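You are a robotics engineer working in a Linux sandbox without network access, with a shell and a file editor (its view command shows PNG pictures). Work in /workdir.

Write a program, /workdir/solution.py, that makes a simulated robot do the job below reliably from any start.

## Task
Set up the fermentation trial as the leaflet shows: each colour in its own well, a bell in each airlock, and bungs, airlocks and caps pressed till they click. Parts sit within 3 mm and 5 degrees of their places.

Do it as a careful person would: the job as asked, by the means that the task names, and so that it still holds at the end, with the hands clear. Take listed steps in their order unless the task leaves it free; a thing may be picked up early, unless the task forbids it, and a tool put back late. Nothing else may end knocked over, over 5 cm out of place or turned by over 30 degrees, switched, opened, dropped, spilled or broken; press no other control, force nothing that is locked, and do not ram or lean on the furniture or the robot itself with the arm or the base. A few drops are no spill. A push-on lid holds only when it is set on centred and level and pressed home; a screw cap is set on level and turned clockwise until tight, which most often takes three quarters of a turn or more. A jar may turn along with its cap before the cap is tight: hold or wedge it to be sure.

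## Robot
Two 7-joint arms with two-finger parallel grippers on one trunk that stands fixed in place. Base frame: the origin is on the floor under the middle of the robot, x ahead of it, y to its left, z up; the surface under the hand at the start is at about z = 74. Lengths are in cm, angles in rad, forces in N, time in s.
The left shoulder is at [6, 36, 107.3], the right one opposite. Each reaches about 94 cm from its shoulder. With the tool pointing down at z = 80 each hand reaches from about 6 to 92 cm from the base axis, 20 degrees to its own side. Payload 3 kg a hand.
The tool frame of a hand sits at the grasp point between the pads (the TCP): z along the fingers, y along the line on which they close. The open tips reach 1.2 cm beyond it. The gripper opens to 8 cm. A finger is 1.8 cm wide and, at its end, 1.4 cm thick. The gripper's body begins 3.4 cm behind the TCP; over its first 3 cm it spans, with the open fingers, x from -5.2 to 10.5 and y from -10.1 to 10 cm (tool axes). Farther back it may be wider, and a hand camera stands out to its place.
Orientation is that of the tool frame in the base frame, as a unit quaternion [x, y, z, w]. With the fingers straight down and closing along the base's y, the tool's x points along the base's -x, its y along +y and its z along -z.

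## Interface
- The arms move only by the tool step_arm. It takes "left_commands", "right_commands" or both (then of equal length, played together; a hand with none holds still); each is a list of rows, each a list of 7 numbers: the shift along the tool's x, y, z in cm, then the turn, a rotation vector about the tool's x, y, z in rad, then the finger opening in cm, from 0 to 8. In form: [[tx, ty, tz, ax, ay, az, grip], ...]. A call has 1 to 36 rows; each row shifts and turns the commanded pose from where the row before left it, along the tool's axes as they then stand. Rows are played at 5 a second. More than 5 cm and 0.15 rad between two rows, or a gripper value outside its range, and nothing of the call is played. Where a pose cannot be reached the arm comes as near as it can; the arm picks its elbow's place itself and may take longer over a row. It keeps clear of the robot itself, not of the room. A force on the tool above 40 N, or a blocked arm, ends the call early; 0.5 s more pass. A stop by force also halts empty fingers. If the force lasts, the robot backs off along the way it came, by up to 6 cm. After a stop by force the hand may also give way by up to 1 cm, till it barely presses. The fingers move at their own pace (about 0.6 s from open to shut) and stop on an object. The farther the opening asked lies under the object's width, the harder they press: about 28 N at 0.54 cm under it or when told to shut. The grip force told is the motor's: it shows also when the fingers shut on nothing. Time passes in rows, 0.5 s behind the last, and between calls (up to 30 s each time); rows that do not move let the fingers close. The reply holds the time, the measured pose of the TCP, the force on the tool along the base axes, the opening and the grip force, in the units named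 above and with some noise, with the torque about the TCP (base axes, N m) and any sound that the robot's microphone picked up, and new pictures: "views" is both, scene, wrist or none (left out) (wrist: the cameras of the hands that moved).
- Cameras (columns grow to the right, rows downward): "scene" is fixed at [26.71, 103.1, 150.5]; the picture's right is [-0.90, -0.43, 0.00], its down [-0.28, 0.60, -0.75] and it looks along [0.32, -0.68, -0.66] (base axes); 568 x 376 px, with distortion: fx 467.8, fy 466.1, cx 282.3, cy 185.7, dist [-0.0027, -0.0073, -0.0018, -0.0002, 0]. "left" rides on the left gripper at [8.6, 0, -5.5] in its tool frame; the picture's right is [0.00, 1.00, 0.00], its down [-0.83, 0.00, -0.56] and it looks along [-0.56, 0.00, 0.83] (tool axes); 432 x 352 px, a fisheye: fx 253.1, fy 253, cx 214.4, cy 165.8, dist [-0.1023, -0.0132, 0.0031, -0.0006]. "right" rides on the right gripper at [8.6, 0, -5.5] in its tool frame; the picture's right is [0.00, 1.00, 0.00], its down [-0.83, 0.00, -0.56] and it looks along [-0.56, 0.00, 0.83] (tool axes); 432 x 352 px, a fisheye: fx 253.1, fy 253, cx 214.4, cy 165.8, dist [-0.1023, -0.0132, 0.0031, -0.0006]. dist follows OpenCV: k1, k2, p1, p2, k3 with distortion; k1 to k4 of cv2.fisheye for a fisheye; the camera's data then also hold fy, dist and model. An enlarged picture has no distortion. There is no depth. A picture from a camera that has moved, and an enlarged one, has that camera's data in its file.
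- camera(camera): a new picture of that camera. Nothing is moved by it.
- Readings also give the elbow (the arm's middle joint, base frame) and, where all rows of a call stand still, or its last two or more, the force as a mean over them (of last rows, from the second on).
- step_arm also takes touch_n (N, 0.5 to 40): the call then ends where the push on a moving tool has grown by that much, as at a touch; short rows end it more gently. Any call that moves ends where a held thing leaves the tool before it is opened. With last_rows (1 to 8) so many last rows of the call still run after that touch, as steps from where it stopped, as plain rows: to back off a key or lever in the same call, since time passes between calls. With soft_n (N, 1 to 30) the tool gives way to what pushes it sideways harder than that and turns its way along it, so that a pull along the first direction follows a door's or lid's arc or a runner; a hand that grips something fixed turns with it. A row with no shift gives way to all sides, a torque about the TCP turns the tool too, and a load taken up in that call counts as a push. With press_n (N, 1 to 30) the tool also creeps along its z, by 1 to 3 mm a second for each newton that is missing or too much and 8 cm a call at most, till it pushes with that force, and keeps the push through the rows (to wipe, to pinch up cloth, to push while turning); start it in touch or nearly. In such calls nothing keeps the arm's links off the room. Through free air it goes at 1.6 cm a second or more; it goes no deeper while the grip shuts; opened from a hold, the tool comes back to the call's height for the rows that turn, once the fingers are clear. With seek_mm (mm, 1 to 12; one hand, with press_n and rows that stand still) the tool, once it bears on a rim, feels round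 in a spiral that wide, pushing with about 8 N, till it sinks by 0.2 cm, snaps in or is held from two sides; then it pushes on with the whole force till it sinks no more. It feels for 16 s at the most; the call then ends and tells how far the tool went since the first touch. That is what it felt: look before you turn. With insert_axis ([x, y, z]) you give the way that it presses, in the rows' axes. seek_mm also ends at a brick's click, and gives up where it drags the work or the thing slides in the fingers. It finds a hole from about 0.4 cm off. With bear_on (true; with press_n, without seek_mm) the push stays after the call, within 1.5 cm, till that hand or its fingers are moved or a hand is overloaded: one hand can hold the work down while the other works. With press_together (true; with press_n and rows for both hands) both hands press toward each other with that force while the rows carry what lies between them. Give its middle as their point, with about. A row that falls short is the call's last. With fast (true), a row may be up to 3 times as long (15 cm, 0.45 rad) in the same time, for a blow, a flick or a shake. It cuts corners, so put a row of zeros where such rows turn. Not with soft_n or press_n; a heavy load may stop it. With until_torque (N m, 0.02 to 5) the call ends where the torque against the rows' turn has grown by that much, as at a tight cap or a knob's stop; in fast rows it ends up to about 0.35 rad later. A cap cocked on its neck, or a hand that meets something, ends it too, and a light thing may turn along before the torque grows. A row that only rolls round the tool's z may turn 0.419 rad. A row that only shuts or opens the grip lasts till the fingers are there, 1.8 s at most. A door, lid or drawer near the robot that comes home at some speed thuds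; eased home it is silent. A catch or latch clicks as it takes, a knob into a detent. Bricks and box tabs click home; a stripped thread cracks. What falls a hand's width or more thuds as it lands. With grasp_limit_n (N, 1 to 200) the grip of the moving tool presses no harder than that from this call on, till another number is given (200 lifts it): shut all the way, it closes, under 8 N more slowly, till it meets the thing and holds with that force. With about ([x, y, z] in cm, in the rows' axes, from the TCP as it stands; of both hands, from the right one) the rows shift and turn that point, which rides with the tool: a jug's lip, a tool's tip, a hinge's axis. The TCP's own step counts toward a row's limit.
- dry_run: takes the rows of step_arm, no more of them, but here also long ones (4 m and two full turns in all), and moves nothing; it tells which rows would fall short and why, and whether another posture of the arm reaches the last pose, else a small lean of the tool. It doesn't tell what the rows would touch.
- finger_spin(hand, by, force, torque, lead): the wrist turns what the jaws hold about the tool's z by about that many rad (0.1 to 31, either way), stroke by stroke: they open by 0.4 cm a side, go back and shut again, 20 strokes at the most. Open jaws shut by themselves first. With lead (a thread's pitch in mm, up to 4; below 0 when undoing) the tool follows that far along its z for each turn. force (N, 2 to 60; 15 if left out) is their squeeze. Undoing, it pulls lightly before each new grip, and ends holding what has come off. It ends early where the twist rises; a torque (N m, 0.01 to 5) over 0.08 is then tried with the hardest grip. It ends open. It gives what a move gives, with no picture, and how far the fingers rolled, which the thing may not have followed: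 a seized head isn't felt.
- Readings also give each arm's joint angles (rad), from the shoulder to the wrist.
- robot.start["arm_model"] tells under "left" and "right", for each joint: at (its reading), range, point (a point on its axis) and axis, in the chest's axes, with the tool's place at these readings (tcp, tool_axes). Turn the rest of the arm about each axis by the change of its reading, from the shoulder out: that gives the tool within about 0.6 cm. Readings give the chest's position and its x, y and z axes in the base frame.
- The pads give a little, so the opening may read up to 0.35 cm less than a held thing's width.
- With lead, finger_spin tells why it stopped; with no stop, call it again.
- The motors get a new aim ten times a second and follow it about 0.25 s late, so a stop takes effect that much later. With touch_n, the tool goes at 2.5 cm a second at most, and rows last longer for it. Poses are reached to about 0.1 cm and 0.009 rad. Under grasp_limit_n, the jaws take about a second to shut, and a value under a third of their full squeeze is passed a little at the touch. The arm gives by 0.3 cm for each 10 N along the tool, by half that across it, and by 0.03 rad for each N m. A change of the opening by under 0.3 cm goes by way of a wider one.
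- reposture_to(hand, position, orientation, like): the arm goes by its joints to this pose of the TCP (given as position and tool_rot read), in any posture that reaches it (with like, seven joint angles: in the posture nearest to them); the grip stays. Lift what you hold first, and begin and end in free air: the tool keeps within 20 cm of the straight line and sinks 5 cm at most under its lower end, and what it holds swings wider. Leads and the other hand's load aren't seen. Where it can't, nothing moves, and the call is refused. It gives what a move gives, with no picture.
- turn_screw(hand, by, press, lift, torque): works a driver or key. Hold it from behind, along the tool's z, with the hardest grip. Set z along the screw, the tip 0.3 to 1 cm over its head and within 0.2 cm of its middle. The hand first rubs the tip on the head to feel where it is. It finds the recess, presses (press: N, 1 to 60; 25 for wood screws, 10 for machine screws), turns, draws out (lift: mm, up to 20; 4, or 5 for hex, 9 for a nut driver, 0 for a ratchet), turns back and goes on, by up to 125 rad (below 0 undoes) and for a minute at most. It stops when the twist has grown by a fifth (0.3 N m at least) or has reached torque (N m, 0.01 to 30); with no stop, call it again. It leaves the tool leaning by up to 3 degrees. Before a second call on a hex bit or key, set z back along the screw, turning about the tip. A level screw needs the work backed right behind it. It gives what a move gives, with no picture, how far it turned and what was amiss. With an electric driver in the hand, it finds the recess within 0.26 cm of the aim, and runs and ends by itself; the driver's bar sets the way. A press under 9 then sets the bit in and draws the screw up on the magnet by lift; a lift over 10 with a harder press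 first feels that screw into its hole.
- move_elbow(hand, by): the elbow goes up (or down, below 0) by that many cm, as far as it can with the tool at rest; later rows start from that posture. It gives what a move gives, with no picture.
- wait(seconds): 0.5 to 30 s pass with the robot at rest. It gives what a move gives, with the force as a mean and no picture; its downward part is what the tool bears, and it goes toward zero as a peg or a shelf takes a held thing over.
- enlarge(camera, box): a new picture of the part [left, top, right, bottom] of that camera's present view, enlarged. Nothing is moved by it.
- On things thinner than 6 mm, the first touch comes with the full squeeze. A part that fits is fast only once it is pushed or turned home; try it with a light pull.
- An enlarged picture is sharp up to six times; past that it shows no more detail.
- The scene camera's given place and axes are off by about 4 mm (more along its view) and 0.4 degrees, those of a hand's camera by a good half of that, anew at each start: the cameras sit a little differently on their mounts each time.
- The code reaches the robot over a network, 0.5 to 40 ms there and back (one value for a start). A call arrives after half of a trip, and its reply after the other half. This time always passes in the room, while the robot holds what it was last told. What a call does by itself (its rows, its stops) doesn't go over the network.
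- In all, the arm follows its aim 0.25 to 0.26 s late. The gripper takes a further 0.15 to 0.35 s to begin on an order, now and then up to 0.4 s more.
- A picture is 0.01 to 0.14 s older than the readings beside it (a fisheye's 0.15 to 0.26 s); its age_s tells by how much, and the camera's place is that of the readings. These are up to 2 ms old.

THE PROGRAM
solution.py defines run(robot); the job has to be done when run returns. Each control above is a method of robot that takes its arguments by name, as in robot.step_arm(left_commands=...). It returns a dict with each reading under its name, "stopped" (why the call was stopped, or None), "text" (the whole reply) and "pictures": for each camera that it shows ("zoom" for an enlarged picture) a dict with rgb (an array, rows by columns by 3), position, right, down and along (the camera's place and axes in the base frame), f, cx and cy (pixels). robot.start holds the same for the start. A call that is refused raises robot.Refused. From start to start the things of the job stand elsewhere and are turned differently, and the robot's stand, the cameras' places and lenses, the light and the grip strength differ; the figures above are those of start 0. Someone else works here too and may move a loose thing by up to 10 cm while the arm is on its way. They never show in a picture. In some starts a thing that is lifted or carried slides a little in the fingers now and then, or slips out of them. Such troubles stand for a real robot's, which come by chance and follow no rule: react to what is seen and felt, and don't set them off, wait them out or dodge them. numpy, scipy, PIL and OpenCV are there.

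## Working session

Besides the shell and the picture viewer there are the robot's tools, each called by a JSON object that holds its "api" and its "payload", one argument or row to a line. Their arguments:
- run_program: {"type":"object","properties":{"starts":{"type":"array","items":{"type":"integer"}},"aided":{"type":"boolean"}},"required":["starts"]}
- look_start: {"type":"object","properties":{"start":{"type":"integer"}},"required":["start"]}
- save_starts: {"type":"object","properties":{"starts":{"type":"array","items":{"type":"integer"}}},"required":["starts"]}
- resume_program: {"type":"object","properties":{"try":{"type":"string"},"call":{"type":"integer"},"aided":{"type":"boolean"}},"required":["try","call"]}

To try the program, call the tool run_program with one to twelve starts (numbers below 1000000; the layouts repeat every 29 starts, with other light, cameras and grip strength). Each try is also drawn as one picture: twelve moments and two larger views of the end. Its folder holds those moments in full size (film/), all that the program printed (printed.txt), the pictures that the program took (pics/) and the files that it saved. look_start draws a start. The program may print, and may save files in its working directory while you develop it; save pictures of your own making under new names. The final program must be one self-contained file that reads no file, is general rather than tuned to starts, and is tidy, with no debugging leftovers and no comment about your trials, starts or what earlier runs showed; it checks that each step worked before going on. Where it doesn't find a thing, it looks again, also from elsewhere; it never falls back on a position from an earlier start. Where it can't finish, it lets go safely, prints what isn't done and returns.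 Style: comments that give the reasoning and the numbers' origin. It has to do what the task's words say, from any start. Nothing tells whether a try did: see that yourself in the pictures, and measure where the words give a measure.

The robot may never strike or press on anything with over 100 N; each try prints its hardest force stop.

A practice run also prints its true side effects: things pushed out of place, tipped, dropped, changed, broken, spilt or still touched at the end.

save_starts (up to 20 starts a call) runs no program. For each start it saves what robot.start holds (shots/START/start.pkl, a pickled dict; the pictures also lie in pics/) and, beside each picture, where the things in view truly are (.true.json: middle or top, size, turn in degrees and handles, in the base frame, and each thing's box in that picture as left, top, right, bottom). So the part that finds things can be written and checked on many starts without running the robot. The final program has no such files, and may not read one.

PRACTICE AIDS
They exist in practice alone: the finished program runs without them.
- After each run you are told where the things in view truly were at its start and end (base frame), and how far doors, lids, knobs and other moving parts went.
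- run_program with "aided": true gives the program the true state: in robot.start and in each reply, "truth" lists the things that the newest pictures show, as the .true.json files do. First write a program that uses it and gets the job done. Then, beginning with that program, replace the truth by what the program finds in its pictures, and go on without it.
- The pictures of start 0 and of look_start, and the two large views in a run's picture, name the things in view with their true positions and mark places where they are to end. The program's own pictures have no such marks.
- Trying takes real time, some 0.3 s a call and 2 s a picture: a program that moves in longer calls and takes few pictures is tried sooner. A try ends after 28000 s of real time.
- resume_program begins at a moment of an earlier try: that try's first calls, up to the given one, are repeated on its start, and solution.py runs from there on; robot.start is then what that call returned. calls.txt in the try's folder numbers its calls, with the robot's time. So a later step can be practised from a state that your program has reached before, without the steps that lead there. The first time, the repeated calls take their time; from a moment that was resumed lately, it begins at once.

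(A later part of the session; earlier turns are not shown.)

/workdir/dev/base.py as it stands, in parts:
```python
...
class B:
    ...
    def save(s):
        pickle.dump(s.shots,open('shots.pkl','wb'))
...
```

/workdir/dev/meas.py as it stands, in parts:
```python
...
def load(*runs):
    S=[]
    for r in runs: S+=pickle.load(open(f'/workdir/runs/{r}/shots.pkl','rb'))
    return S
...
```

{"api": "run_program", "payload": {
  "starts": [2,5,9,10,12,13,14,17],
  "aided": true
}}

```text
start 2: the program ran to its end; ended at 28 s after 27 calls; force stops 0; side effects: none; picture: runs/011_start2/film.png
truly, at the start (base frame, cm): bottle block middle [59.9, 6.5, 79.9], turned 82.0 degrees; neck plate middle [89.2, 6.0, 76.0], turned -90.0 degrees; red label bottle middle [61.0, 46.4, 79.9], turned 65.0 degrees; airlock bell middle [79.5, -12.6, 75.4], turned 98.0 degrees; green label bottle middle [78.5, 43.5, 79.9], turned 120.0 degrees; airlock bell middle [59.9, -17.8, 75.4], turned 81.0 degrees; blue label bottle middle [88.1, 29.1, 79.9], turned -171.0 degrees; airlock bell middle [50.5, -23.4, 75.4], turned 30.0 degrees; red bung middle [48.1, 22.1, 75.5], turned 22.0 degrees; red airlock middle [77.7, 7.6, 77.7], turned -45.0 degrees; red dust cap middle [65.7, -24.9, 74.7], turned 108.0 degrees; green bung middle [75.6, 20.6, 75.5], turned -62.0 degrees; green airlock middle [52.4, -15.6, 77.7], turned 159.0 degrees; green dust cap middle [78.1, -3.4, 74.7], turned 141.0 degrees; blue bung middle [61.0, 27.6, 75.5], turned 67.0 degrees; blue airlock middle [72.1, -13.4, 77.7], turned 179.0 degrees
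truly, at the end (base frame, cm): bottle block middle [59.9, 6.5, 79.9], turned 82.0 degrees; neck plate middle [89.2, 6.0, 76.0], turned -90.0 degrees; red label bottle middle [61.0, 46.4, 79.9], turned 65.0 degrees; airlock bell middle [79.5, -12.6, 75.4], turned 98.0 degrees; green label bottle middle [78.5, 43.5, 79.9], turned 120.0 degrees; airlock bell middle [59.9, -17.8, 75.4], turned 81.0 degrees; blue label bottle middle [88.1, 29.1, 79.9], turned -171.0 degrees; airlock bell middle [50.5, -23.4, 75.4], turned 30.0 degrees; red bung middle [48.1, 22.1, 75.5], turned 22.0 degrees; red airlock middle [77.7, 7.6, 77.7], turned -45.0 degrees; red dust cap middle [65.7, -24.9, 74.7], turned 108.0 degrees; green bung middle [75.6, 20.6, 75.5], turned -62.0 degrees; green airlock middle [52.4, -15.6, 77.7], turned 159.0 degrees; green dust cap middle [78.1, -3.4, 74.7], turned 141.0 degrees; blue bung middle [61.0, 27.6, 75.5], turned 67.0 degrees; blue airlock middle [72.1, -13.4, 77.7], turned 179.0 degrees

start 5: the program ran to its end; ended at 30 s after 27 calls; force stops 0; side effects: none; picture: runs/011_start5/film.png
truly, at the start (base frame, cm): bottle block middle [67.8, 21.2, 79.9], turned -93.0 degrees; neck plate middle [78.2, 19.2, 76.0], turned -87.0 degrees; red label bottle middle [64.1, 64.2, 79.9], turned 96.0 degrees; airlock bell middle [86.0, -6.8, 75.4], turned -148.0 degrees; green label bottle middle [76.9, 60.2, 79.9], turned -18.0 degrees; airlock bell middle [64.0, -18.3, 75.4], turned 172.0 degrees; blue label bottle middle [60.4, 48.5, 79.9], turned 73.0 degrees; airlock bell middle [80.5, -29.4, 75.4], turned -178.0 degrees; red bung middle [64.4, 56.6, 75.5], turned 14.0 degrees; red airlock middle [61.7, -10.2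, 77.7], turned 148.0 degrees; red dust cap middle [55.1, -16.4, 74.7], turned -100.0 degrees; green bung middle [70.0, 47.2, 75.5], turned 1.0 degrees; green airlock middle [45.7, -20.9, 77.7], turned 129.0 degrees; green dust cap middle [58.8, -3.3, 74.7], turned 7.0 degrees; blue bung middle [50.1, 28.3, 75.5], turned 34.0 degrees; blue airlock middle [60.9, -28.4, 77.7], turned 152.0 degrees
truly, at the end (base frame, cm): bottle block middle [67.8, 21.2, 79.9], turned -93.0 degrees; neck plate middle [78.2, 19.2, 76.0], turned -87.0 degrees; red label bottle middle [64.1, 64.2, 79.9], turned 96.0 degrees; airlock bell middle [86.0, -6.8, 75.4], turned -148.0 degrees; green label bottle middle [76.9, 60.2, 79.9], turned -18.0 degrees; airlock bell middle [64.0, -18.3, 75.4], turned 172.0 degrees; blue label bottle middle [60.4, 48.5, 79.9], turned 73.0 degrees; airlock bell middle [80.5, -29.4, 75.4], turned -178.0 degrees; red bung middle [64.4, 56.6, 75.5], turned 14.0 degrees; red airlock middle [61.7, -10.2, 77.7], turned 148.0 degrees; red dust cap middle [55.1, -16.4, 74.7], turned -100.0 degrees; green bung middle [70.0, 47.2, 75.5], turned 1.0 degrees; green airlock middle [45.7, -20.9, 77.7], turned 129.0 degrees; green dust cap middle [58.8, -3.3, 74.7], turned 7.0 degrees; blue bung middle [50.1, 28.3, 75.5], turned 34.0 degrees; blue airlock middle [60.9, -28.4, 77.7], turned 152.0 degrees

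start 9: the program ran to its end; ended at 32 s after 27 calls; force stops 0; side effects: none; picture: runs/011_start9/film.png
truly, at the start (base frame, cm): bottle block middle [70.6, 3.5, 79.9], turned -80.0 degrees; neck plate middle [83.1, 5.7, 76.0], turned -90.0 degrees; red label bottle middle [82.7, 36.9, 79.9], turned 99.0 degrees; airlock bell middle [60.2, -1.2, 75.4], turned -96.0 degrees; green label bottle middle [77.4, 46.4, 79.9], turned 93.0 degrees; airlock bell middle [87.4, -30.1, 75.4], turned 81.0 degrees; blue label bottle middle [54.2, 40.5, 79.9], turned -46.0 degrees; airlock bell middle [88.6, -22.9, 75.4], turned 70.0 degrees; red bung middle [62.7, 29.6, 75.5], turned -132.0 degrees; red airlock middle [84.8, -35.1, 75.6], turned 92.0 degrees; red dust cap middle [52.8, -30.5, 74.7], turned 135.0 degrees; green bung middle [53.7, 20.0, 75.5], turned 127.0 degrees; green airlock middle [69.9, -30.1, 77.7], turned -135.0 degrees; green dust cap middle [70.0, -22.2, 74.7], turned 1.0 degrees; blue bung middle [69.2, 35.7, 75.5], turned 177.0 degrees; blue airlock middle [83.5, -16.2, 77.7], turned -132.0 degrees
truly, at the end (base frame, cm): bottle block middle [70.6, 3.5, 79.9], turned -80.0 degrees; neck plate middle [83.1, 5.7, 76.0], turned -90.0 degrees; red label bottle middle [82.7, 36.9, 79.9], turned 99.0 degrees; airlock bell middle [60.2, -1.2, 75.4], turned -96.0 degrees; green label bottle middle [77.4, 46.4, 79.9], turned 93.0 degrees; airlock bell middle [87.4, -30.1, 75.4], turned 81.0 degrees; blue label bottle middle [54.2, 40.5, 79.9], turned -46.0 degrees; airlock bell middle [88.6, -22.9, 75.4], turned 70.0 degrees; red bung middle [62.7, 29.6, 75.5], turned -132.0 degrees; red airlock middle [84.8, -35.1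, 75.6], turned 92.0 degrees; red dust cap middle [52.8, -30.5, 74.7], turned 135.0 degrees; green bung middle [53.7, 20.0, 75.5], turned 127.0 degrees; green airlock middle [69.9, -30.1, 77.7], turned -135.0 degrees; green dust cap middle [70.0, -22.2, 74.7], turned 1.0 degrees; blue bung middle [69.2, 35.7, 75.5], turned 177.0 degrees; blue airlock middle [83.5, -16.2, 77.7], turned -132.0 degrees

start 10: the program ran to its end; ended at 32 s after 27 calls; force stops 0; side effects: none; picture: runs/011_start10/film.png
truly, at the start (base frame, cm): bottle block middle [65.8, 14.3, 79.9], turned -92.0 degrees; neck plate middle [77.6, 8.8, 76.0], turned -94.0 degrees; red label bottle middle [69.4, 47.7, 79.9], turned -14.0 degrees; airlock bell middle [59.5, -21.3, 75.4], turned 77.0 degrees; green label bottle middle [49.1, 47.0, 79.9], turned 77.0 degrees; airlock bell middle [65.8, -27.7, 75.4], turned 173.0 degrees; blue label bottle middle [50.4, 11.9, 79.9], turned 82.0 degrees; airlock bell middle [63.1, -17.0, 75.4], turned -173.0 degrees; red bung middle [69.8, 39.9, 75.5], turned 119.0 degrees; red airlock middle [49.1, -21.5, 77.7], turned -7.0 degrees; red dust cap middle [44.0, -5.3, 74.7], turned -138.0 degrees; green bung middle [62.2, 36.5, 75.5], turned 40.0 degrees; green airlock middle [93.9, -17.3, 77.7], turned 130.0 degrees; green dust cap middle [57.5, -15.7, 74.7], turned -77.0 degrees; blue bung middle [80.9, 33.0, 75.5], turned 53.0 degrees; blue airlock middle [94.6, -29.9, 77.7], turned 178.0 degrees
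truly, at the end (base frame, cm): bottle block middle [65.8, 14.3, 79.9], turned -92.0 degrees; neck plate middle [77.6, 8.8, 76.0], turned -94.0 degrees; red label bottle middle [69.4, 47.7, 79.9], turned -14.0 degrees; airlock bell middle [59.5, -21.3, 75.4], turned 77.0 degrees; green label bottle middle [49.1, 47.0, 79.9], turned 77.0 degrees; airlock bell middle [65.8, -27.7, 75.4], turned 173.0 degrees; blue label bottle middle [50.4, 11.9, 79.9], turned 82.0 degrees; airlock bell middle [63.1, -17.0, 75.4], turned -173.0 degrees; red bung middle [69.8, 39.9, 75.5], turned 119.0 degrees; red airlock middle [49.1, -21.5, 77.7], turned -7.0 degrees; red dust cap middle [44.0, -5.3, 74.7], turned -138.0 degrees; green bung middle [62.2, 36.5, 75.5], turned 40.0 degrees; green airlock middle [93.9, -17.3, 77.7], turned 130.0 degrees; green dust cap middle [57.5, -15.7, 74.7], turned -77.0 degrees; blue bung middle [80.9, 33.0, 75.5], turned 53.0 degrees; blue airlock middle [94.6, -29.9, 77.7], turned 178.0 degrees

start 12: the program ran to its end; ended at 30 s after 27 calls; force stops 0; side effects: none; picture: runs/011_start12/film.png
truly, at the start (base frame, cm): bottle block middle [61.3, 13.6, 79.9], turned -90.0 degrees; neck plate middle [78.5, 15.0, 76.0], turned -90.0 degrees; red label bottle middle [73.0, 47.6, 79.9], turned 103.0 degrees; airlock bell middle [84.5, -22.7, 75.4], turned 129.0 degrees; green label bottle middle [66.1, 64.9, 79.9], turned -29.0 degrees; airlock bell middle [51.2, 15.2, 75.4], turned 28.0 degrees; blue label bottle middle [70.9, 20.0, 79.9], turned -86.0 degrees; airlock bell middle [71.2, 3.0, 75.4], turned -12.0 degrees; red bung middle [56.0, 39.7, 75.5], turned -131.0 degrees; red airlock middle [87.2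, -9.1, 77.7], turned -132.0 degrees; red dust cap middle [44.0, -13.9, 74.7], turned -85.0 degrees; green bung middle [73.9, 54.8, 75.5], turned 171.0 degrees; green airlock middle [78.2, -35.3, 77.7], turned 9.0 degrees; green dust cap middle [64.4, -27.2, 74.7], turned 101.0 degrees; blue bung middle [68.5, 34.6, 75.5], turned 70.0 degrees; blue airlock middle [67.8, -19.2, 77.7], turned 79.0 degrees
truly, at the end (base frame, cm): bottle block middle [61.3, 13.6, 79.9], turned -90.0 degrees; neck plate middle [78.5, 15.0, 76.0], turned -90.0 degrees; red label bottle middle [73.0, 47.6, 79.9], turned 103.0 degrees; airlock bell middle [84.5, -22.7, 75.4], turned 129.0 degrees; green label bottle middle [66.1, 64.9, 79.9], turned -29.0 degrees; airlock bell middle [51.2, 15.2, 75.4], turned 28.0 degrees; blue label bottle middle [70.9, 20.0, 79.9], turned -86.0 degrees; airlock bell middle [71.2, 3.0, 75.4], turned -12.0 degrees; red bung middle [56.0, 39.7, 75.5], turned -131.0 degrees; red airlock middle [87.2, -9.1, 77.7], turned -132.0 degrees; red dust cap middle [44.0, -13.9, 74.7], turned -85.0 degrees; green bung middle [73.9, 54.8, 75.5], turned 171.0 degrees; green airlock middle [78.2, -35.3, 77.7], turned 9.0 degrees; green dust cap middle [64.4, -27.2, 74.7], turned 101.0 degrees; blue bung middle [68.5, 34.6, 75.5], turned 70.0 degrees; blue airlock middle [67.8, -19.2, 77.7], turned 79.0 degrees

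start 13: the program ran to its end; ended at 31 s after 27 calls; force stops 0; side effects: none; picture: runs/011_start13/film.png
truly, at the start (base frame, cm): bottle block middle [49.7, 2.6, 79.9], turned -8.0 degrees; neck plate middle [78.5, 0.0, 76.0], turned -90.0 degrees; red label bottle middle [77.7, 23.8, 79.9], turned 113.0 degrees; airlock bell middle [57.3, -8.1, 75.4], turned 139.0 degrees; green label bottle middle [89.6, 37.7, 79.9], turned 176.0 degrees; airlock bell middle [53.8, -37.6, 75.4], turned 84.0 degrees; blue label bottle middle [80.0, 41.9, 79.9], turned 55.0 degrees; airlock bell middle [44.1, -21.9, 75.4], turned 134.0 degrees; red bung middle [51.4, 27.3, 75.5], turned -133.0 degrees; red airlock middle [61.1, -16.5, 77.7], turned 132.0 degrees; red dust cap middle [64.6, -25.4, 74.7], turned -21.0 degrees; green bung middle [63.0, 28.9, 75.5], turned -179.0 degrees; green airlock middle [68.8, -18.9, 77.7], turned -179.0 degrees; green dust cap middle [45.3, -11.4, 74.7], turned 179.0 degrees; blue bung middle [67.4, 40.7, 75.5], turned 20.0 degrees; blue airlock middle [54.7, -45.2, 77.7], turned -116.0 degrees
truly, at the end (base frame, cm): bottle block middle [49.7, 2.6, 79.9], turned -8.0 degrees; neck plate middle [78.5, 0.0, 76.0], turned -90.0 degrees; red label bottle middle [77.7, 23.8, 79.9], turned 113.0 degrees; airlock bell middle [57.3, -8.1, 75.4], turned 139.0 degrees; green label bottle middle [89.6, 37.7, 79.9], turned 176.0 degrees; airlock bell middle [53.8, -37.6, 75.4], turned 84.0 degrees; blue label bottle middle [80.0, 41.9, 79.9], turned 55.0 degrees; airlock bell middle [44.1, -21.9, 75.4], turned 134.0 degrees; red bung middle [51.4, 27.3, 75.5], turned -133.0 degrees; red airlock middle [61.1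, -16.5, 77.7], turned 132.0 degrees; red dust cap middle [64.6, -25.4, 74.7], turned -21.0 degrees; green bung middle [63.0, 28.9, 75.5], turned -179.0 degrees; green airlock middle [68.8, -18.9, 77.7], turned -179.0 degrees; green dust cap middle [45.3, -11.4, 74.7], turned 179.0 degrees; blue bung middle [67.4, 40.7, 75.5], turned 20.0 degrees; blue airlock middle [54.7, -45.2, 77.7], turned -116.0 degrees

start 14: the program ran to its end; ended at 29 s after 27 calls; force stops 0; side effects: none; picture: runs/011_start14/film.png
truly, at the start (base frame, cm): bottle block middle [65.8, 10.9, 79.9], turned -98.0 degrees; neck plate middle [77.6, 11.1, 76.0], turned -88.0 degrees; red label bottle middle [62.6, 35.6, 79.9], turned -124.0 degrees; airlock bell middle [46.2, -17.6, 75.4], turned 170.0 degrees; green label bottle middle [75.9, 39.4, 79.9], turned -99.0 degrees; airlock bell middle [68.1, -15.8, 75.4], turned -52.0 degrees; blue label bottle middle [48.5, 33.9, 79.9], turned 83.0 degrees; airlock bell middle [53.0, -33.5, 75.4], turned -36.0 degrees; red bung middle [65.5, 47.3, 75.5], turned -32.0 degrees; red airlock middle [65.8, -22.6, 77.7], turned 10.0 degrees; red dust cap middle [45.5, -3.3, 74.7], turned -95.0 degrees; green bung middle [44.4, 9.1, 75.5], turned -63.0 degrees; green airlock middle [94.3, -19.0, 77.7], turned 41.0 degrees; green dust cap middle [54.7, -19.6, 74.7], turned 25.0 degrees; blue bung middle [49.5, 42.3, 75.5], turned -101.0 degrees; blue airlock middle [44.2, -34.0, 77.7], turned 106.0 degrees
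truly, at the end (base frame, cm): bottle block middle [65.8, 10.9, 79.9], turned -98.0 degrees; neck plate middle [77.6, 11.1, 76.0], turned -88.0 degrees; red label bottle middle [62.6, 35.6, 79.9], turned -124.0 degrees; airlock bell middle [46.2, -17.6, 75.4], turned 170.0 degrees; green label bottle middle [75.9, 39.4, 79.9], turned -99.0 degrees; airlock bell middle [68.1, -15.8, 75.4], turned -52.0 degrees; blue label bottle middle [48.5, 33.9, 79.9], turned 83.0 degrees; airlock bell middle [53.0, -33.5, 75.4], turned -36.0 degrees; red bung middle [65.5, 47.3, 75.5], turned -32.0 degrees; red airlock middle [65.8, -22.6, 77.7], turned 10.0 degrees; red dust cap middle [45.5, -3.3, 74.7], turned -95.0 degrees; green bung middle [44.4, 9.1, 75.5], turned -63.0 degrees; green airlock middle [94.3, -19.0, 77.7], turned 41.0 degrees; green dust cap middle [54.7, -19.6, 74.7], turned 25.0 degrees; blue bung middle [49.5, 42.3, 75.5], turned -101.0 degrees; blue airlock middle [44.2, -34.0, 77.7], turned 106.0 degrees

start 17: the program ran to its end; ended at 28 s after 27 calls; force stops 0; side effects: none; picture: runs/011_start17/film.png
truly, at the start (base frame, cm): bottle block middle [78.1, 5.8, 79.9], turned -90.0 degrees; neck plate middle [89.2, 12.1, 76.0], turned -89.0 degrees; red label bottle middle [59.1, 45.1, 79.9], turned -73.0 degrees; airlock bell middle [65.4, -7.2, 75.4], turned -134.0 degrees; green label bottle middle [82.4, 45.6, 79.9], turned -5.0 degrees; airlock bell middle [85.7, -35.4, 75.4], turned -172.0 degrees; blue label bottle middle [59.8, 25.5, 79.9], turned -8.0 degrees; airlock bell middle [81.2, -35.7, 75.4], turned -4.0 degrees; red bung middle [68.8, 15.4, 75.5], turned 148.0 degrees; red airlock middle [52.5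, 8.9, 77.7], turned 20.0 degrees; red dust cap middle [44.5, -10.6, 74.7], turned 178.0 degrees; green bung middle [74.0, 39.1, 75.5], turned -81.0 degrees; green airlock middle [72.0, -14.4, 77.7], turned -118.0 degrees; green dust cap middle [58.7, -10.6, 74.7], turned -23.0 degrees; blue bung middle [82.0, 26.7, 75.5], turned -94.0 degrees; blue airlock middle [74.1, -29.5, 77.7], turned -109.0 degrees
truly, at the end (base frame, cm): bottle block middle [78.1, 5.8, 79.9], turned -90.0 degrees; neck plate middle [89.2, 12.1, 76.0], turned -89.0 degrees; red label bottle middle [59.1, 45.1, 79.9], turned -73.0 degrees; airlock bell middle [65.4, -7.2, 75.4], turned -134.0 degrees; green label bottle middle [82.4, 45.6, 79.9], turned -5.0 degrees; airlock bell middle [85.7, -35.4, 75.4], turned -172.0 degrees; blue label bottle middle [59.8, 25.5, 79.9], turned -8.0 degrees; airlock bell middle [81.2, -35.7, 75.4], turned -4.0 degrees; red bung middle [68.8, 15.4, 75.5], turned 148.0 degrees; red airlock middle [52.5, 8.9, 77.7], turned 20.0 degrees; red dust cap middle [44.5, -10.6, 74.7], turned 178.0 degrees; green bung middle [74.0, 39.1, 75.5], turned -81.0 degrees; green airlock middle [72.0, -14.4, 77.7], turned -118.0 degrees; green dust cap middle [58.7, -10.6, 74.7], turned -23.0 degrees; blue bung middle [82.0, 26.7, 75.5], turned -94.0 degrees; blue airlock middle [74.1, -29.5, 77.7], turned -109.0 degrees
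```

```bash
cd /workdir; ls runs
```

```text
002_start0
003_start9
004_start0
005_start0
006_start0
007_start0
008_start0
009_start0
010_start0
011_start10
011_start12
011_start13
011_start14
011_start17
011_start2
011_start5
011_start9
```

```bash
cd /workdir; ls; ls dev runs; cat dev/base.py; cat dev/meas.py; cat dev/tile.py; cat solution.py | tail -40
```

```text
dev
pics
runs
shots
solution.py
start0
v2.py
view.py
dev:
base.py
cal.npy
m1.py
m2.py
m3.py
m4.py
meas.py
tile.py
top.py

runs:
002_start0
003_start9
004_start0
005_start0
006_start0
007_start0
008_start0
009_start0
010_start0
011_start10
011_start12
011_start13
011_start14
011_start17
011_start2
011_start5
011_start9
import numpy as np, pickle
from scipy.spatial.transform import Rotation as Rot
DOWN=np.diag([-1.,1,-1])
def down(yaw=0,pitch=0):
    return Rot.from_euler('z',yaw,degrees=True).as_matrix()@Rot.from_euler('y',-pitch,degrees=True).as_matrix()@DOWN
class B:
    def __init__(s,robot):
        s.r=robot; s.last=robot.start; s.grip={'left':8,'right':8}; s.n=0; s.shots=[]
    def pose(s,h):
        return np.array(s.last[h+'_position'],float),Rot.from_quat(s.last[h+'_tool_rot']).as_matrix()
    def rows(s,h,p,R,grip,step=4.,astep=.13):
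        p0,R0=s.pose(h)
        rv=Rot.from_matrix(R0.T@R).as_rotvec()
        n=int(max(1,np.ceil(np.linalg.norm(p-p0)/step),np.ceil(np.linalg.norm(rv)/astep)))
        out=[]
        for i in range(n):
            Ri=R0@Rot.from_rotvec(rv*i/n).as_matrix()
            out.append([*map(float,Ri.T@(p-p0)/n),*map(float,rv/n),float(grip)])
        return out
    def move(s,h,p,R=None,grip=None,step=4.,**k):
        if R is None: R=s.pose(h)[1]
        if grip is not None: s.grip[h]=grip
        rows=s.rows(h,np.array(p,float),R,s.grip[h],step)
        for i in range(0,len(rows),36):
            s.last=s.r.step_arm(**{h+'_commands':rows[i:i+36]},views='none',**k)
            if s.last['stopped']: print('STOP',s.last['stopped']); break
        p1,R1=s.pose(h)
        if 0: print(h,'t',s.last['time_s'],'err',np.round(p1-p,2),np.round(Rot.from_matrix(R1@R.T).as_rotvec(),3),'F',s.last[h+'_contact_force'])
        return s.last
    def snap(s,cam,box=None):
        r=s.r.camera(camera=cam) if box is None else s.r.enlarge(camera=cam,box=box)
        pic=r['pictures'][cam if box is None else 'zoom']
        s.shots.append(dict(pic=pic,cam=cam,box=box,read={k:v for k,v in s.last.items() if k not in('pictures',)},truth=r.get('truth')))
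        return r
    def save(s):
        pickle.dump(s.shots,open('shots.pkl','wb'))
def project(pic,P):
    P=np.asarray(P,float)
    A=np.array([pic['right'],pic['down'],pic['along']],float)
    c=(P-np.array(pic['position']))@A.T
    if pic.get('model')=='fisheye':
        r=np.hypot(c[...,0],c[...,1]); th=np.arctan2(r,c[...,2]); k=pic['dist']
        d=th*(1+k[0]*th**2+k[1]*th**4+k[2]*th**6+k[3]*th**8)/np.maximum(r,1e-9)
        x,y=c[...,0]*d,c[...,1]*d
    else: x,y=c[...,0]/c[...,2],c[...,1]/c[...,2]
    return np.stack([pic['f']*x+pic['cx'],pic.get('fy',pic['f'])*y+pic['cy']],-1)
def aim(b,h,P,dist,yaw,pitch):
    R=down(yaw,pitch)
    al=R@np.array([-.56,0,.83]); cam=np.array(P)-al*dist
    b.move(h,cam-R@np.array([8.6,0,-5.5]),R)
def zoomat(b,h,P,half):
    pic=dict(b.r.start['pictures'][h]); p0=np.array(b.r.start[h+'_position']); R0=DOWN
    p,R=b.pose(h); M=R@R0.T
    pic['position']=p+M@(pic['position']-p0)
    for k in('right','down','along'): pic[k]=M@pic[k]
    u,v=project(pic,P)
    b.snap(h,[int(max(0,u-half)),int(max(0,v-half)),int(min(432,u+half)),int(min(352,v+half))])
import numpy as np,pickle,cv2,sys
from scipy.spatial.transform import Rotation as Rot
from scipy.ndimage import map_coordinates,gaussian_filter
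from scipy.optimize import least_squares
from PIL import Image
def load(*runs):
    S=[]
    for r in runs: S+=pickle.load(open(f'/workdir/runs/{r}/shots.pkl','rb'))
    return S
def cam(pic,cal):
    A=np.array([pic['right'],pic['down'],pic['along']],float).T
    u,_,v=np.linalg.svd(A);A=u@v
    return np.array(pic['position'])+A@cal[:3],A@Rot.from_rotvec(cal[3:6]).as_matrix()
def proj(pic,cal,P):
    o,A=cam(pic,cal); c=(P-o)@A
    k=1+(cal[6] if len(cal)>6 else 0)
    return np.stack([k*pic['f']*c[...,0]/c[...,2]+pic['cx'],k*pic['f']*c[...,1]/c[...,2]+pic['cy']],-1)
def unproj(pic,cal,uv,z):
    o,A=cam(pic,cal); d=A@np.array([(uv[0]-pic['cx'])/pic['f'],(uv[1]-pic['cy'])/pic['f'],1]); return o+d*(z-o[2])/d[2]
def circ(c,r,a0=0,a1=2*np.pi,n=48):
    a=np.linspace(a0,a1,n,endpoint=False)
    return np.array(c)+r*np.stack([np.cos(a),np.sin(a),0*a],1),np.stack([-np.sin(a),np.cos(a),0*a],1)
def edges(pic,uv,n,w):
    if 'img' not in pic: pic['img']=gaussian_filter(pic['rgb'].astype(float),(.8,.8,0))
    s=np.arange(-w,w+.1,.5); q=uv[:,None]+s[None,:,None]*n[:,None]
    v=np.stack([map_coordinates(pic['img'][...,c],[q[...,1],q[...,0]],order=1,mode='nearest') for c in range(3)],-1)
    g=np.linalg.norm(np.gradient(v,axis=1),axis=2)*2
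    i=np.clip(g.argmax(1),1,len(s)-2); k=np.arange(len(i))
    a,b,c=g[k,i-1],g[k,i],g[k,i+1]; off=np.clip(.5*(a-c)/np.minimum(a-2*b+c,-1e-6),-1,1)*.5
    ok=(b>2)&(uv>w).all(1)&(uv<432-w).all(1)&(b>=a)&(b>=c)
    return s[i]+off,ok
def fit(pics,model,x,ws=(8,5,3,3),calof=None,show=None):
    x=np.array(x,float)
    for w in ws:
        obs=[]
        for j,p in enumerate(pics):
            cal=calof(x);P,T=model(x,cam(p,cal)[0],j); uv=proj(p,cal,P); t=proj(p,cal,P+.01*T)-uv
            n=np.stack([t[:,1],-t[:,0]],1);n/=np.linalg.norm(n,axis=1)[:,None]
            d,ok=edges(p,uv,n,w); obs.append((uv+d[:,None]*n,n,ok))
        def res(x):
            cal=calof(x)
            return np.concatenate([((proj(p,cal,model(x,cam(p,cal)[0],j)[0])-e)*n).sum(1)[ok] for j,(p,(e,n,ok)) in enumerate(zip(pics,obs))])
        r=least_squares(res,x,loss='cauchy',f_scale=w/6);x=r.x
    print('med',np.median(abs(r.fun)).round(3),len(r.fun),x.round(3).tolist())
    if show:
        ims=[]
        for j,p in enumerate(pics):
            im=cv2.resize(p['rgb'],None,fx=2,fy=2);cal=calof(x)
            for u in proj(p,cal,model(x,cam(p,cal)[0],j)[0]): cv2.circle(im,(int(u[0]*2+1),int(u[1]*2+1)),1,(255,255,0),-1)
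            ims.append(im)
        Image.fromarray(np.hstack(ims[:2])).save(show)
    return x
def cat(L): return np.vstack([l[0] for l in L]),np.vstack([l[1] for l in L])
import sys,numpy as np
from PIL import Image
out=sys.argv[1]; n=int(sys.argv[2]); fs=sys.argv[3:]
ims=[Image.open(f).convert('RGB') for f in fs]
w=max(i.width for i in ims);h=max(i.height for i in ims)
S=Image.new('RGB',(w*n,h*((len(ims)+n-1)//n)))
for k,i in enumerate(ims): S.paste(i,(w*(k%n),h*(k//n)))
S.save(out)
            if s.last['stopped']: print('STOP',s.last['stopped']); break
        p1,R1=s.pose(h)
        if 0: print(h,'t',s.last['time_s'],'err',np.round(p1-p,2),np.round(Rot.from_matrix(R1@R.T).as_rotvec(),3),'F',s.last[h+'_contact_force'])
        return s.last
    def snap(s,cam,box=None):
        r=s.r.camera(camera=cam) if box is None else s.r.enlarge(camera=cam,box=box)
        pic=r['pictures'][cam if box is None else 'zoom']
        s.shots.append(dict(pic=pic,cam=cam,box=box,read={k:v for k,v in s.last.items() if k not in('pictures',)},truth=r.get('truth')))
        return r
    def save(s):
        pickle.dump(s.shots,open('shots.pkl','wb'))
def project(pic,P):
    P=np.asarray(P,float)
    A=np.array([pic['right'],pic['down'],pic['along']],float)
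    c=(P-np.array(pic['position']))@A.T
    if pic.get('model')=='fisheye':
        r=np.hypot(c[...,0],c[...,1]); th=np.arctan2(r,c[...,2]); k=pic['dist']
        d=th*(1+k[0]*th**2+k[1]*th**4+k[2]*th**6+k[3]*th**8)/np.maximum(r,1e-9)
        x,y=c[...,0]*d,c[...,1]*d
    else: x,y=c[...,0]/c[...,2],c[...,1]/c[...,2]
    return np.stack([pic['f']*x+pic['cx'],pic.get('fy',pic['f'])*y+pic['cy']],-1)
def aim(b,h,P,dist,yaw,pitch):
    R=down(yaw,pitch)
    al=R@np.array([-.56,0,.83]); cam=np.array(P)-al*dist
    b.move(h,cam-R@np.array([8.6,0,-5.5]),R)
def zoomat(b,h,P,half):
    pic=dict(b.r.start['pictures'][h]); p0=np.array(b.r.start[h+'_position']); R0=DOWN
    p,R=b.pose(h); M=R@R0.T
    pic['position']=p+M@(pic['position']-p0)
    for k in('right','down','along'): pic[k]=M@pic[k]
    u,v=project(pic,P)
    b.snap(h,[int(max(0,u-half)),int(max(0,v-half)),int(min(432,u+half)),int(min(352,v+half))])
def run(robot):
    b=B(robot)
    for h,s in (('left',1),('right',-1)): b.move(h,[36,52*s,112],down(0),step=5*.99)
    for h,pts in (('left',[(37,52),(62,50),(64,18),(37,18),(36,52)]),('right',[(37,-36),(62,-36),(64,-8),(37,-8)])):
        for x,y in pts:
            b.move(h,[x,y,108.5],down(0),step=4.9)
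            if x!=36: b.last=robot.wait(seconds=.5); b.snap(h)
    b.save()
```

View /workdir/start0/pics/000_scene.png

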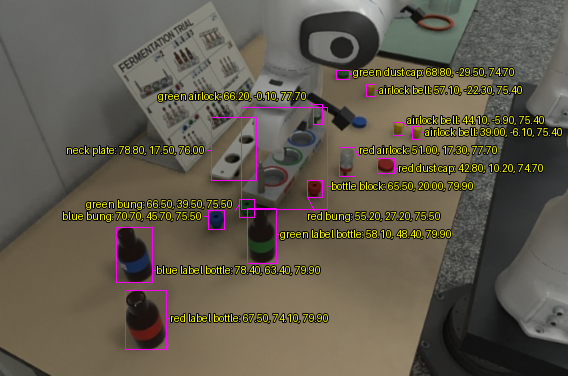

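```bash
cd /workdir; cat > dev/sv.py <<'E'
import sys,pickle,numpy as np
from PIL import Image
for st in sys.argv[1:]:
    S=pickle.load(open(f'runs/011_start{st}/shots.pkl','rb'))
    ims=[s['pic']['rgb'] for s in S]
    Image.fromarray(np.vstack([np.hstack(ims[:4]),np.hstack(ims[4:8])])).save(f'pics/sv{st}.png')
E
python dev/sv.py 2 9 12; python - <<'E'
import pickle
S=pickle.load(open('/workdir/runs/011_start2/shots.pkl','rb'))
print({k:(v if k!='rgb' else v.shape) for k,v in S[0]['pic'].items()})
print(S[0]['truth'])
print({k:v for k,v in S[0]['read'].items() if k not in('truth',)})
s=pickle.load(open('/workdir/shots/2/start.pkl','rb'))
print(s.keys()); print(s['arm_model'])
E
```

```text
{'position': array([ 28.51,  51.85, 114.09]), 'right': array([-6.0e-04,  1.0e+00, -1.4e-03]), 'down': array([0.8274, 0.0013, 0.5615]), 'along': array([ 5.615e-01, -7.000e-04, -8.274e-01]), 'f': 253.1, 'cx': 214.4, 'cy': 165.8, 'fy': 253.0, 'dist': array([-0.1023, -0.0132,  0.0031, -0.0006]), 'model': 'fisheye', 'age_s': 0.226, 'rgb': (352, 432, 3)}
[{'name': 'bottle block', 'centre': [59.9, 6.5, 79.9], 'size': [32.0, 8.8, 11.8], 'yaw': 82.0, 'tilt': 0, 'foot_top_z': [74.0, 85.8]}, {'name': 'neck plate', 'centre': [89.2, 6.0, 76.0], 'size': [31.4, 5.5, 0.8], 'yaw': -90.0, 'tilt': 0, 'foot_top_z': [75.6, 76.4]}, {'name': 'red label bottle', 'centre': [61.0, 46.4, 79.9], 'size': [5.6, 5.6, 11.8], 'yaw': 65.0, 'tilt': 0, 'foot_top_z': [74.0, 85.8]}, {'name': 'airlock bell', 'centre': [79.5, -12.6, 75.4], 'size': [2.2, 2.2, 2.9], 'yaw': 98.0, 'tilt': 0, 'foot_top_z': [74.0, 76.9]}, {'name': 'green label bottle', 'centre': [78.5, 43.5, 79.9], 'size': [5.6, 5.6, 11.8], 'yaw': 120.0, 'tilt': 0, 'foot_top_z': [74.0, 85.8]}, {'name': 'airlock bell', 'centre': [59.9, -17.8, 75.4], 'size': [2.2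, 2.2, 2.9], 'yaw': 81.0, 'tilt': 0, 'foot_top_z': [74.0, 76.9]}, {'name': 'blue label bottle', 'centre': [88.1, 29.1, 79.9], 'size': [5.6, 5.6, 11.8], 'yaw': -171.0, 'tilt': 0, 'foot_top_z': [74.0, 85.8]}, {'name': 'airlock bell', 'centre': [50.5, -23.4, 75.4], 'size': [2.2, 2.2, 2.9], 'yaw': 30.0, 'tilt': 0, 'foot_top_z': [74.0, 76.9]}, {'name': 'red bung', 'centre': [48.1, 22.1, 75.5], 'size': [3.3, 3.1, 3.1], 'yaw': 22.0, 'tilt': 0, 'foot_top_z': [74.0, 77.1]}, {'name': 'red airlock', 'centre': [77.7, 7.6, 77.7], 'size': [3.3, 3.3, 7.4], 'yaw': -45.0, 'tilt': 0, 'foot_top_z': [74.0, 81.4]}, {'name': 'red dust cap', 'centre': [65.7, -24.9, 74.7], 'size': [4.1, 4.1, 1.4], 'yaw': 108.0, 'tilt': 0, 'foot_top_z': [74.0, 75.4]}, {'name': 'green bung', 'centre': [75.6, 20.6, 75.5], 'size': [3.3, 3.1, 3.1], 'yaw': -62.0, 'tilt': 0, 'foot_top_z': [74.0, 77.1]}, {'name': 'green airlock', 'centre': [52.4, -15.6, 77.7], 'size': [3.3, 3.3, 7.4], 'yaw': 159.0, 'tilt': 0, 'foot_top_z': [74.0, 81.4]}, {'name': 'green dust cap', 'centre': [78.1, -3.4, 74.7], 'size': [4.1, 4.1, 1.4], 'yaw': 141.0, 'tilt': 0, 'foot_top_z': [74.0, 75.4]}, {'name': 'blue bung', 'centre': [61.0, 27.6, 75.5], 'size': [3.3, 3.1, 3.1], 'yaw': 67.0, 'tilt': 0, 'foot_top_z': [74.0, 77.1]}, {'name': 'blue airlock', 'centre': [72.1, -13.4, 77.7], 'size': [3.3, 3.3, 7.4], 'yaw': 179.0, 'tilt': 0, 'foot_top_z': [74.0, 81.4]}]
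{'stopped': None, 'text': 'time_s: 5.8\nleft_position: [36.97, 51.86, 108.66]\nleft_tool_rot: [0.0, 1.0, 0.0, 0.0]\nleft_contact_force: [0.3, -1.2, 0.5]\nleft_mean force: [0.01, -0.16, -0.18]\nleft_wrist_torque: [0.05, 0.0, -0.03]\nleft_opening: 8.01\nleft_grasp_force: 0.0\nleft_joint angles: [-0.171, -0.668, -0.271, 2.634, -0.182, 1.166, -0.312]\nleft_elbow: [-7.37, 36.11, 136.95]\nright_position: [36.07, -52.03, 111.82]\nright_tool_rot: [0.0, 1.0, 0.0, 0.0]\nright_contact_force: [-0.3, -0.1, -0.5]\nright_mean force: [0.12, 0.06, -0.09]\nright_wrist_torque: [0.03, 0.0, 0.0]\nright_opening: 8.0\nright_grasp_force: 0.0\nright_joint angles: [-0.147, -0.721, -0.286, 2.58, -0.197, 1.267, -0.305]\nright_elbow: [-9.25, -36.28, 136.47]\nchest position: [0.01, -0.0, 107.3]\nchest axes: [[1.0, 0.0, 0.0], [0.0, 1.0, 0.0], [0.0, 0.0, 1.0]]', 'time_s': 5.8, 'left_position': [36.97, 51.86, 108.66], 'left_tool_rot': [0.0, 1.0, 0.0, 0.0], 'left_contact_force': [0.3, -1.2, 0.5], 'left_mean force': [0.01, -0.16, -0.18], 'left_wrist_torque': [0.05, 0.0, -0.03], 'left_opening': 8.01, 'left_grasp_force': 0.0, 'left_joint angles': [-0.171, -0.668, -0.271, 2.634, -0.182, 1.166, -0.312], 'left_elbow': [-7.37, 36.11, 136.95], 'right_position': [36.07, -52.03, 111.82], 'right_tool_rot': [0.0, 1.0, 0.0, 0.0], 'right_contact_force': [-0.3, -0.1, -0.5], 'right_mean force': [0.12, 0.06, -0.09], 'right_wrist_torque': [0.03, 0.0, 0.0], 'right_opening': 8.0, 'right_grasp_force': 0.0, 'right_joint angles': [-0.147, -0.721, -0.286, 2.58, -0.197, 1.267, -0.305], 'right_elbow': [-9.25, -36.28, 136.47], 'chest position': [0.01, -0.0, 107.3], 'chest axes': [[1.0, 0.0, 0.0], [0.0, 1.0, 0.0], [0.0, 0.0, 1.0]]}
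dict_keys(['stopped', 'text', 'time_s', 'left_position', 'left_tool_rot', 'left_contact_force', 'left_wrist_torque', 'left_opening', 'left_grasp_force', 'left_joint angles', 'left_elbow', 'right_position', 'right_tool_rot', 'right_contact_force', 'right_wrist_torque', 'right_opening', 'right_grasp_force', 'right_joint angles', 'right_elbow', 'chest position', 'chest axes', 'pictures', 'arm_model'])
{'left': {'at': [0.1138, 0.03665, 0.08325, 2.19213, -0.00384, 0.91316, 0.19932], 'range': [[-2.86234, 2.86234], [-1.72788, 1.72788], [-2.86234, 2.86234], [0.10472, 3.03687], [-2.86234, 2.86234], [-0.57596, 3.12414], [-3.64774, 2.07694]], 'point': [[6.0, 36.0, 0.0], [6.0, 36.0, 0.0], [7.15, 35.87, 31.58], [15.23, 34.26, 31.28], [49.97, 27.27, 14.33], [49.97, 27.27, 14.33], [58.6, 25.53, 3.63]], 'axis': [[0.0, 0.0, -1.0], [0.1135, 0.9935, 0.0], [-0.0363, 0.0041, -0.9993], [0.1956, 0.9807, -0.003], [-0.7757, 0.1566, 0.6113], [0.1979, 0.9802, 0.0], [0.0001, 0.0, 1.0]], 'slides': [False, False, False, False, False, False, False], 'tcp': [58.59, 25.53, -6.37], 'tool_axes': [[-1.0, -0.0001, 0.0001], [-0.0001, 1.0, 0.0], [-0.0001, 0.0, -1.0]]}, 'right': {'at': [0.1398, -0.22777, 0.12322, 2.36824, 0.03299, 0.99972, 0.2419], 'range': [[-2.86234, 2.86234], [-1.72788, 1.72788], [-2.86234, 2.86234], [0.10472, 3.03687], [-2.86234, 2.86234], [-0.57596, 3.12414], [-3.64774, 2.07694]], 'point': [[6.0, -36.0, 0.0], [6.0, -36.0, 0.0], [-1.07, -36.99, 30.78], [6.69, -34.88, 32.63], [42.32, -25.8, 18.81], [42.32, -25.8, 18.81], [50.86, -23.69, 8.11]], 'axis': [[0.0, 0.0, 1.0], [-0.1393, 0.9902, 0.0], [-0.2237, -0.0315, 0.9742], [-0.2569, 0.966, -0.0278], [0.8168, 0.2017, -0.5405], [-0.2397, 0.9708, -0.0001], [0.0, 0.0, -1.0]], 'slides': [False, False, False, False, False, False, False], 'tcp': [50.86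, -23.69, -1.89], 'tool_axes': [[-1.0, -0.0001, 0.0], [-0.0001, 1.0, 0.0], [0.0, 0.0, -1.0]]}}
```

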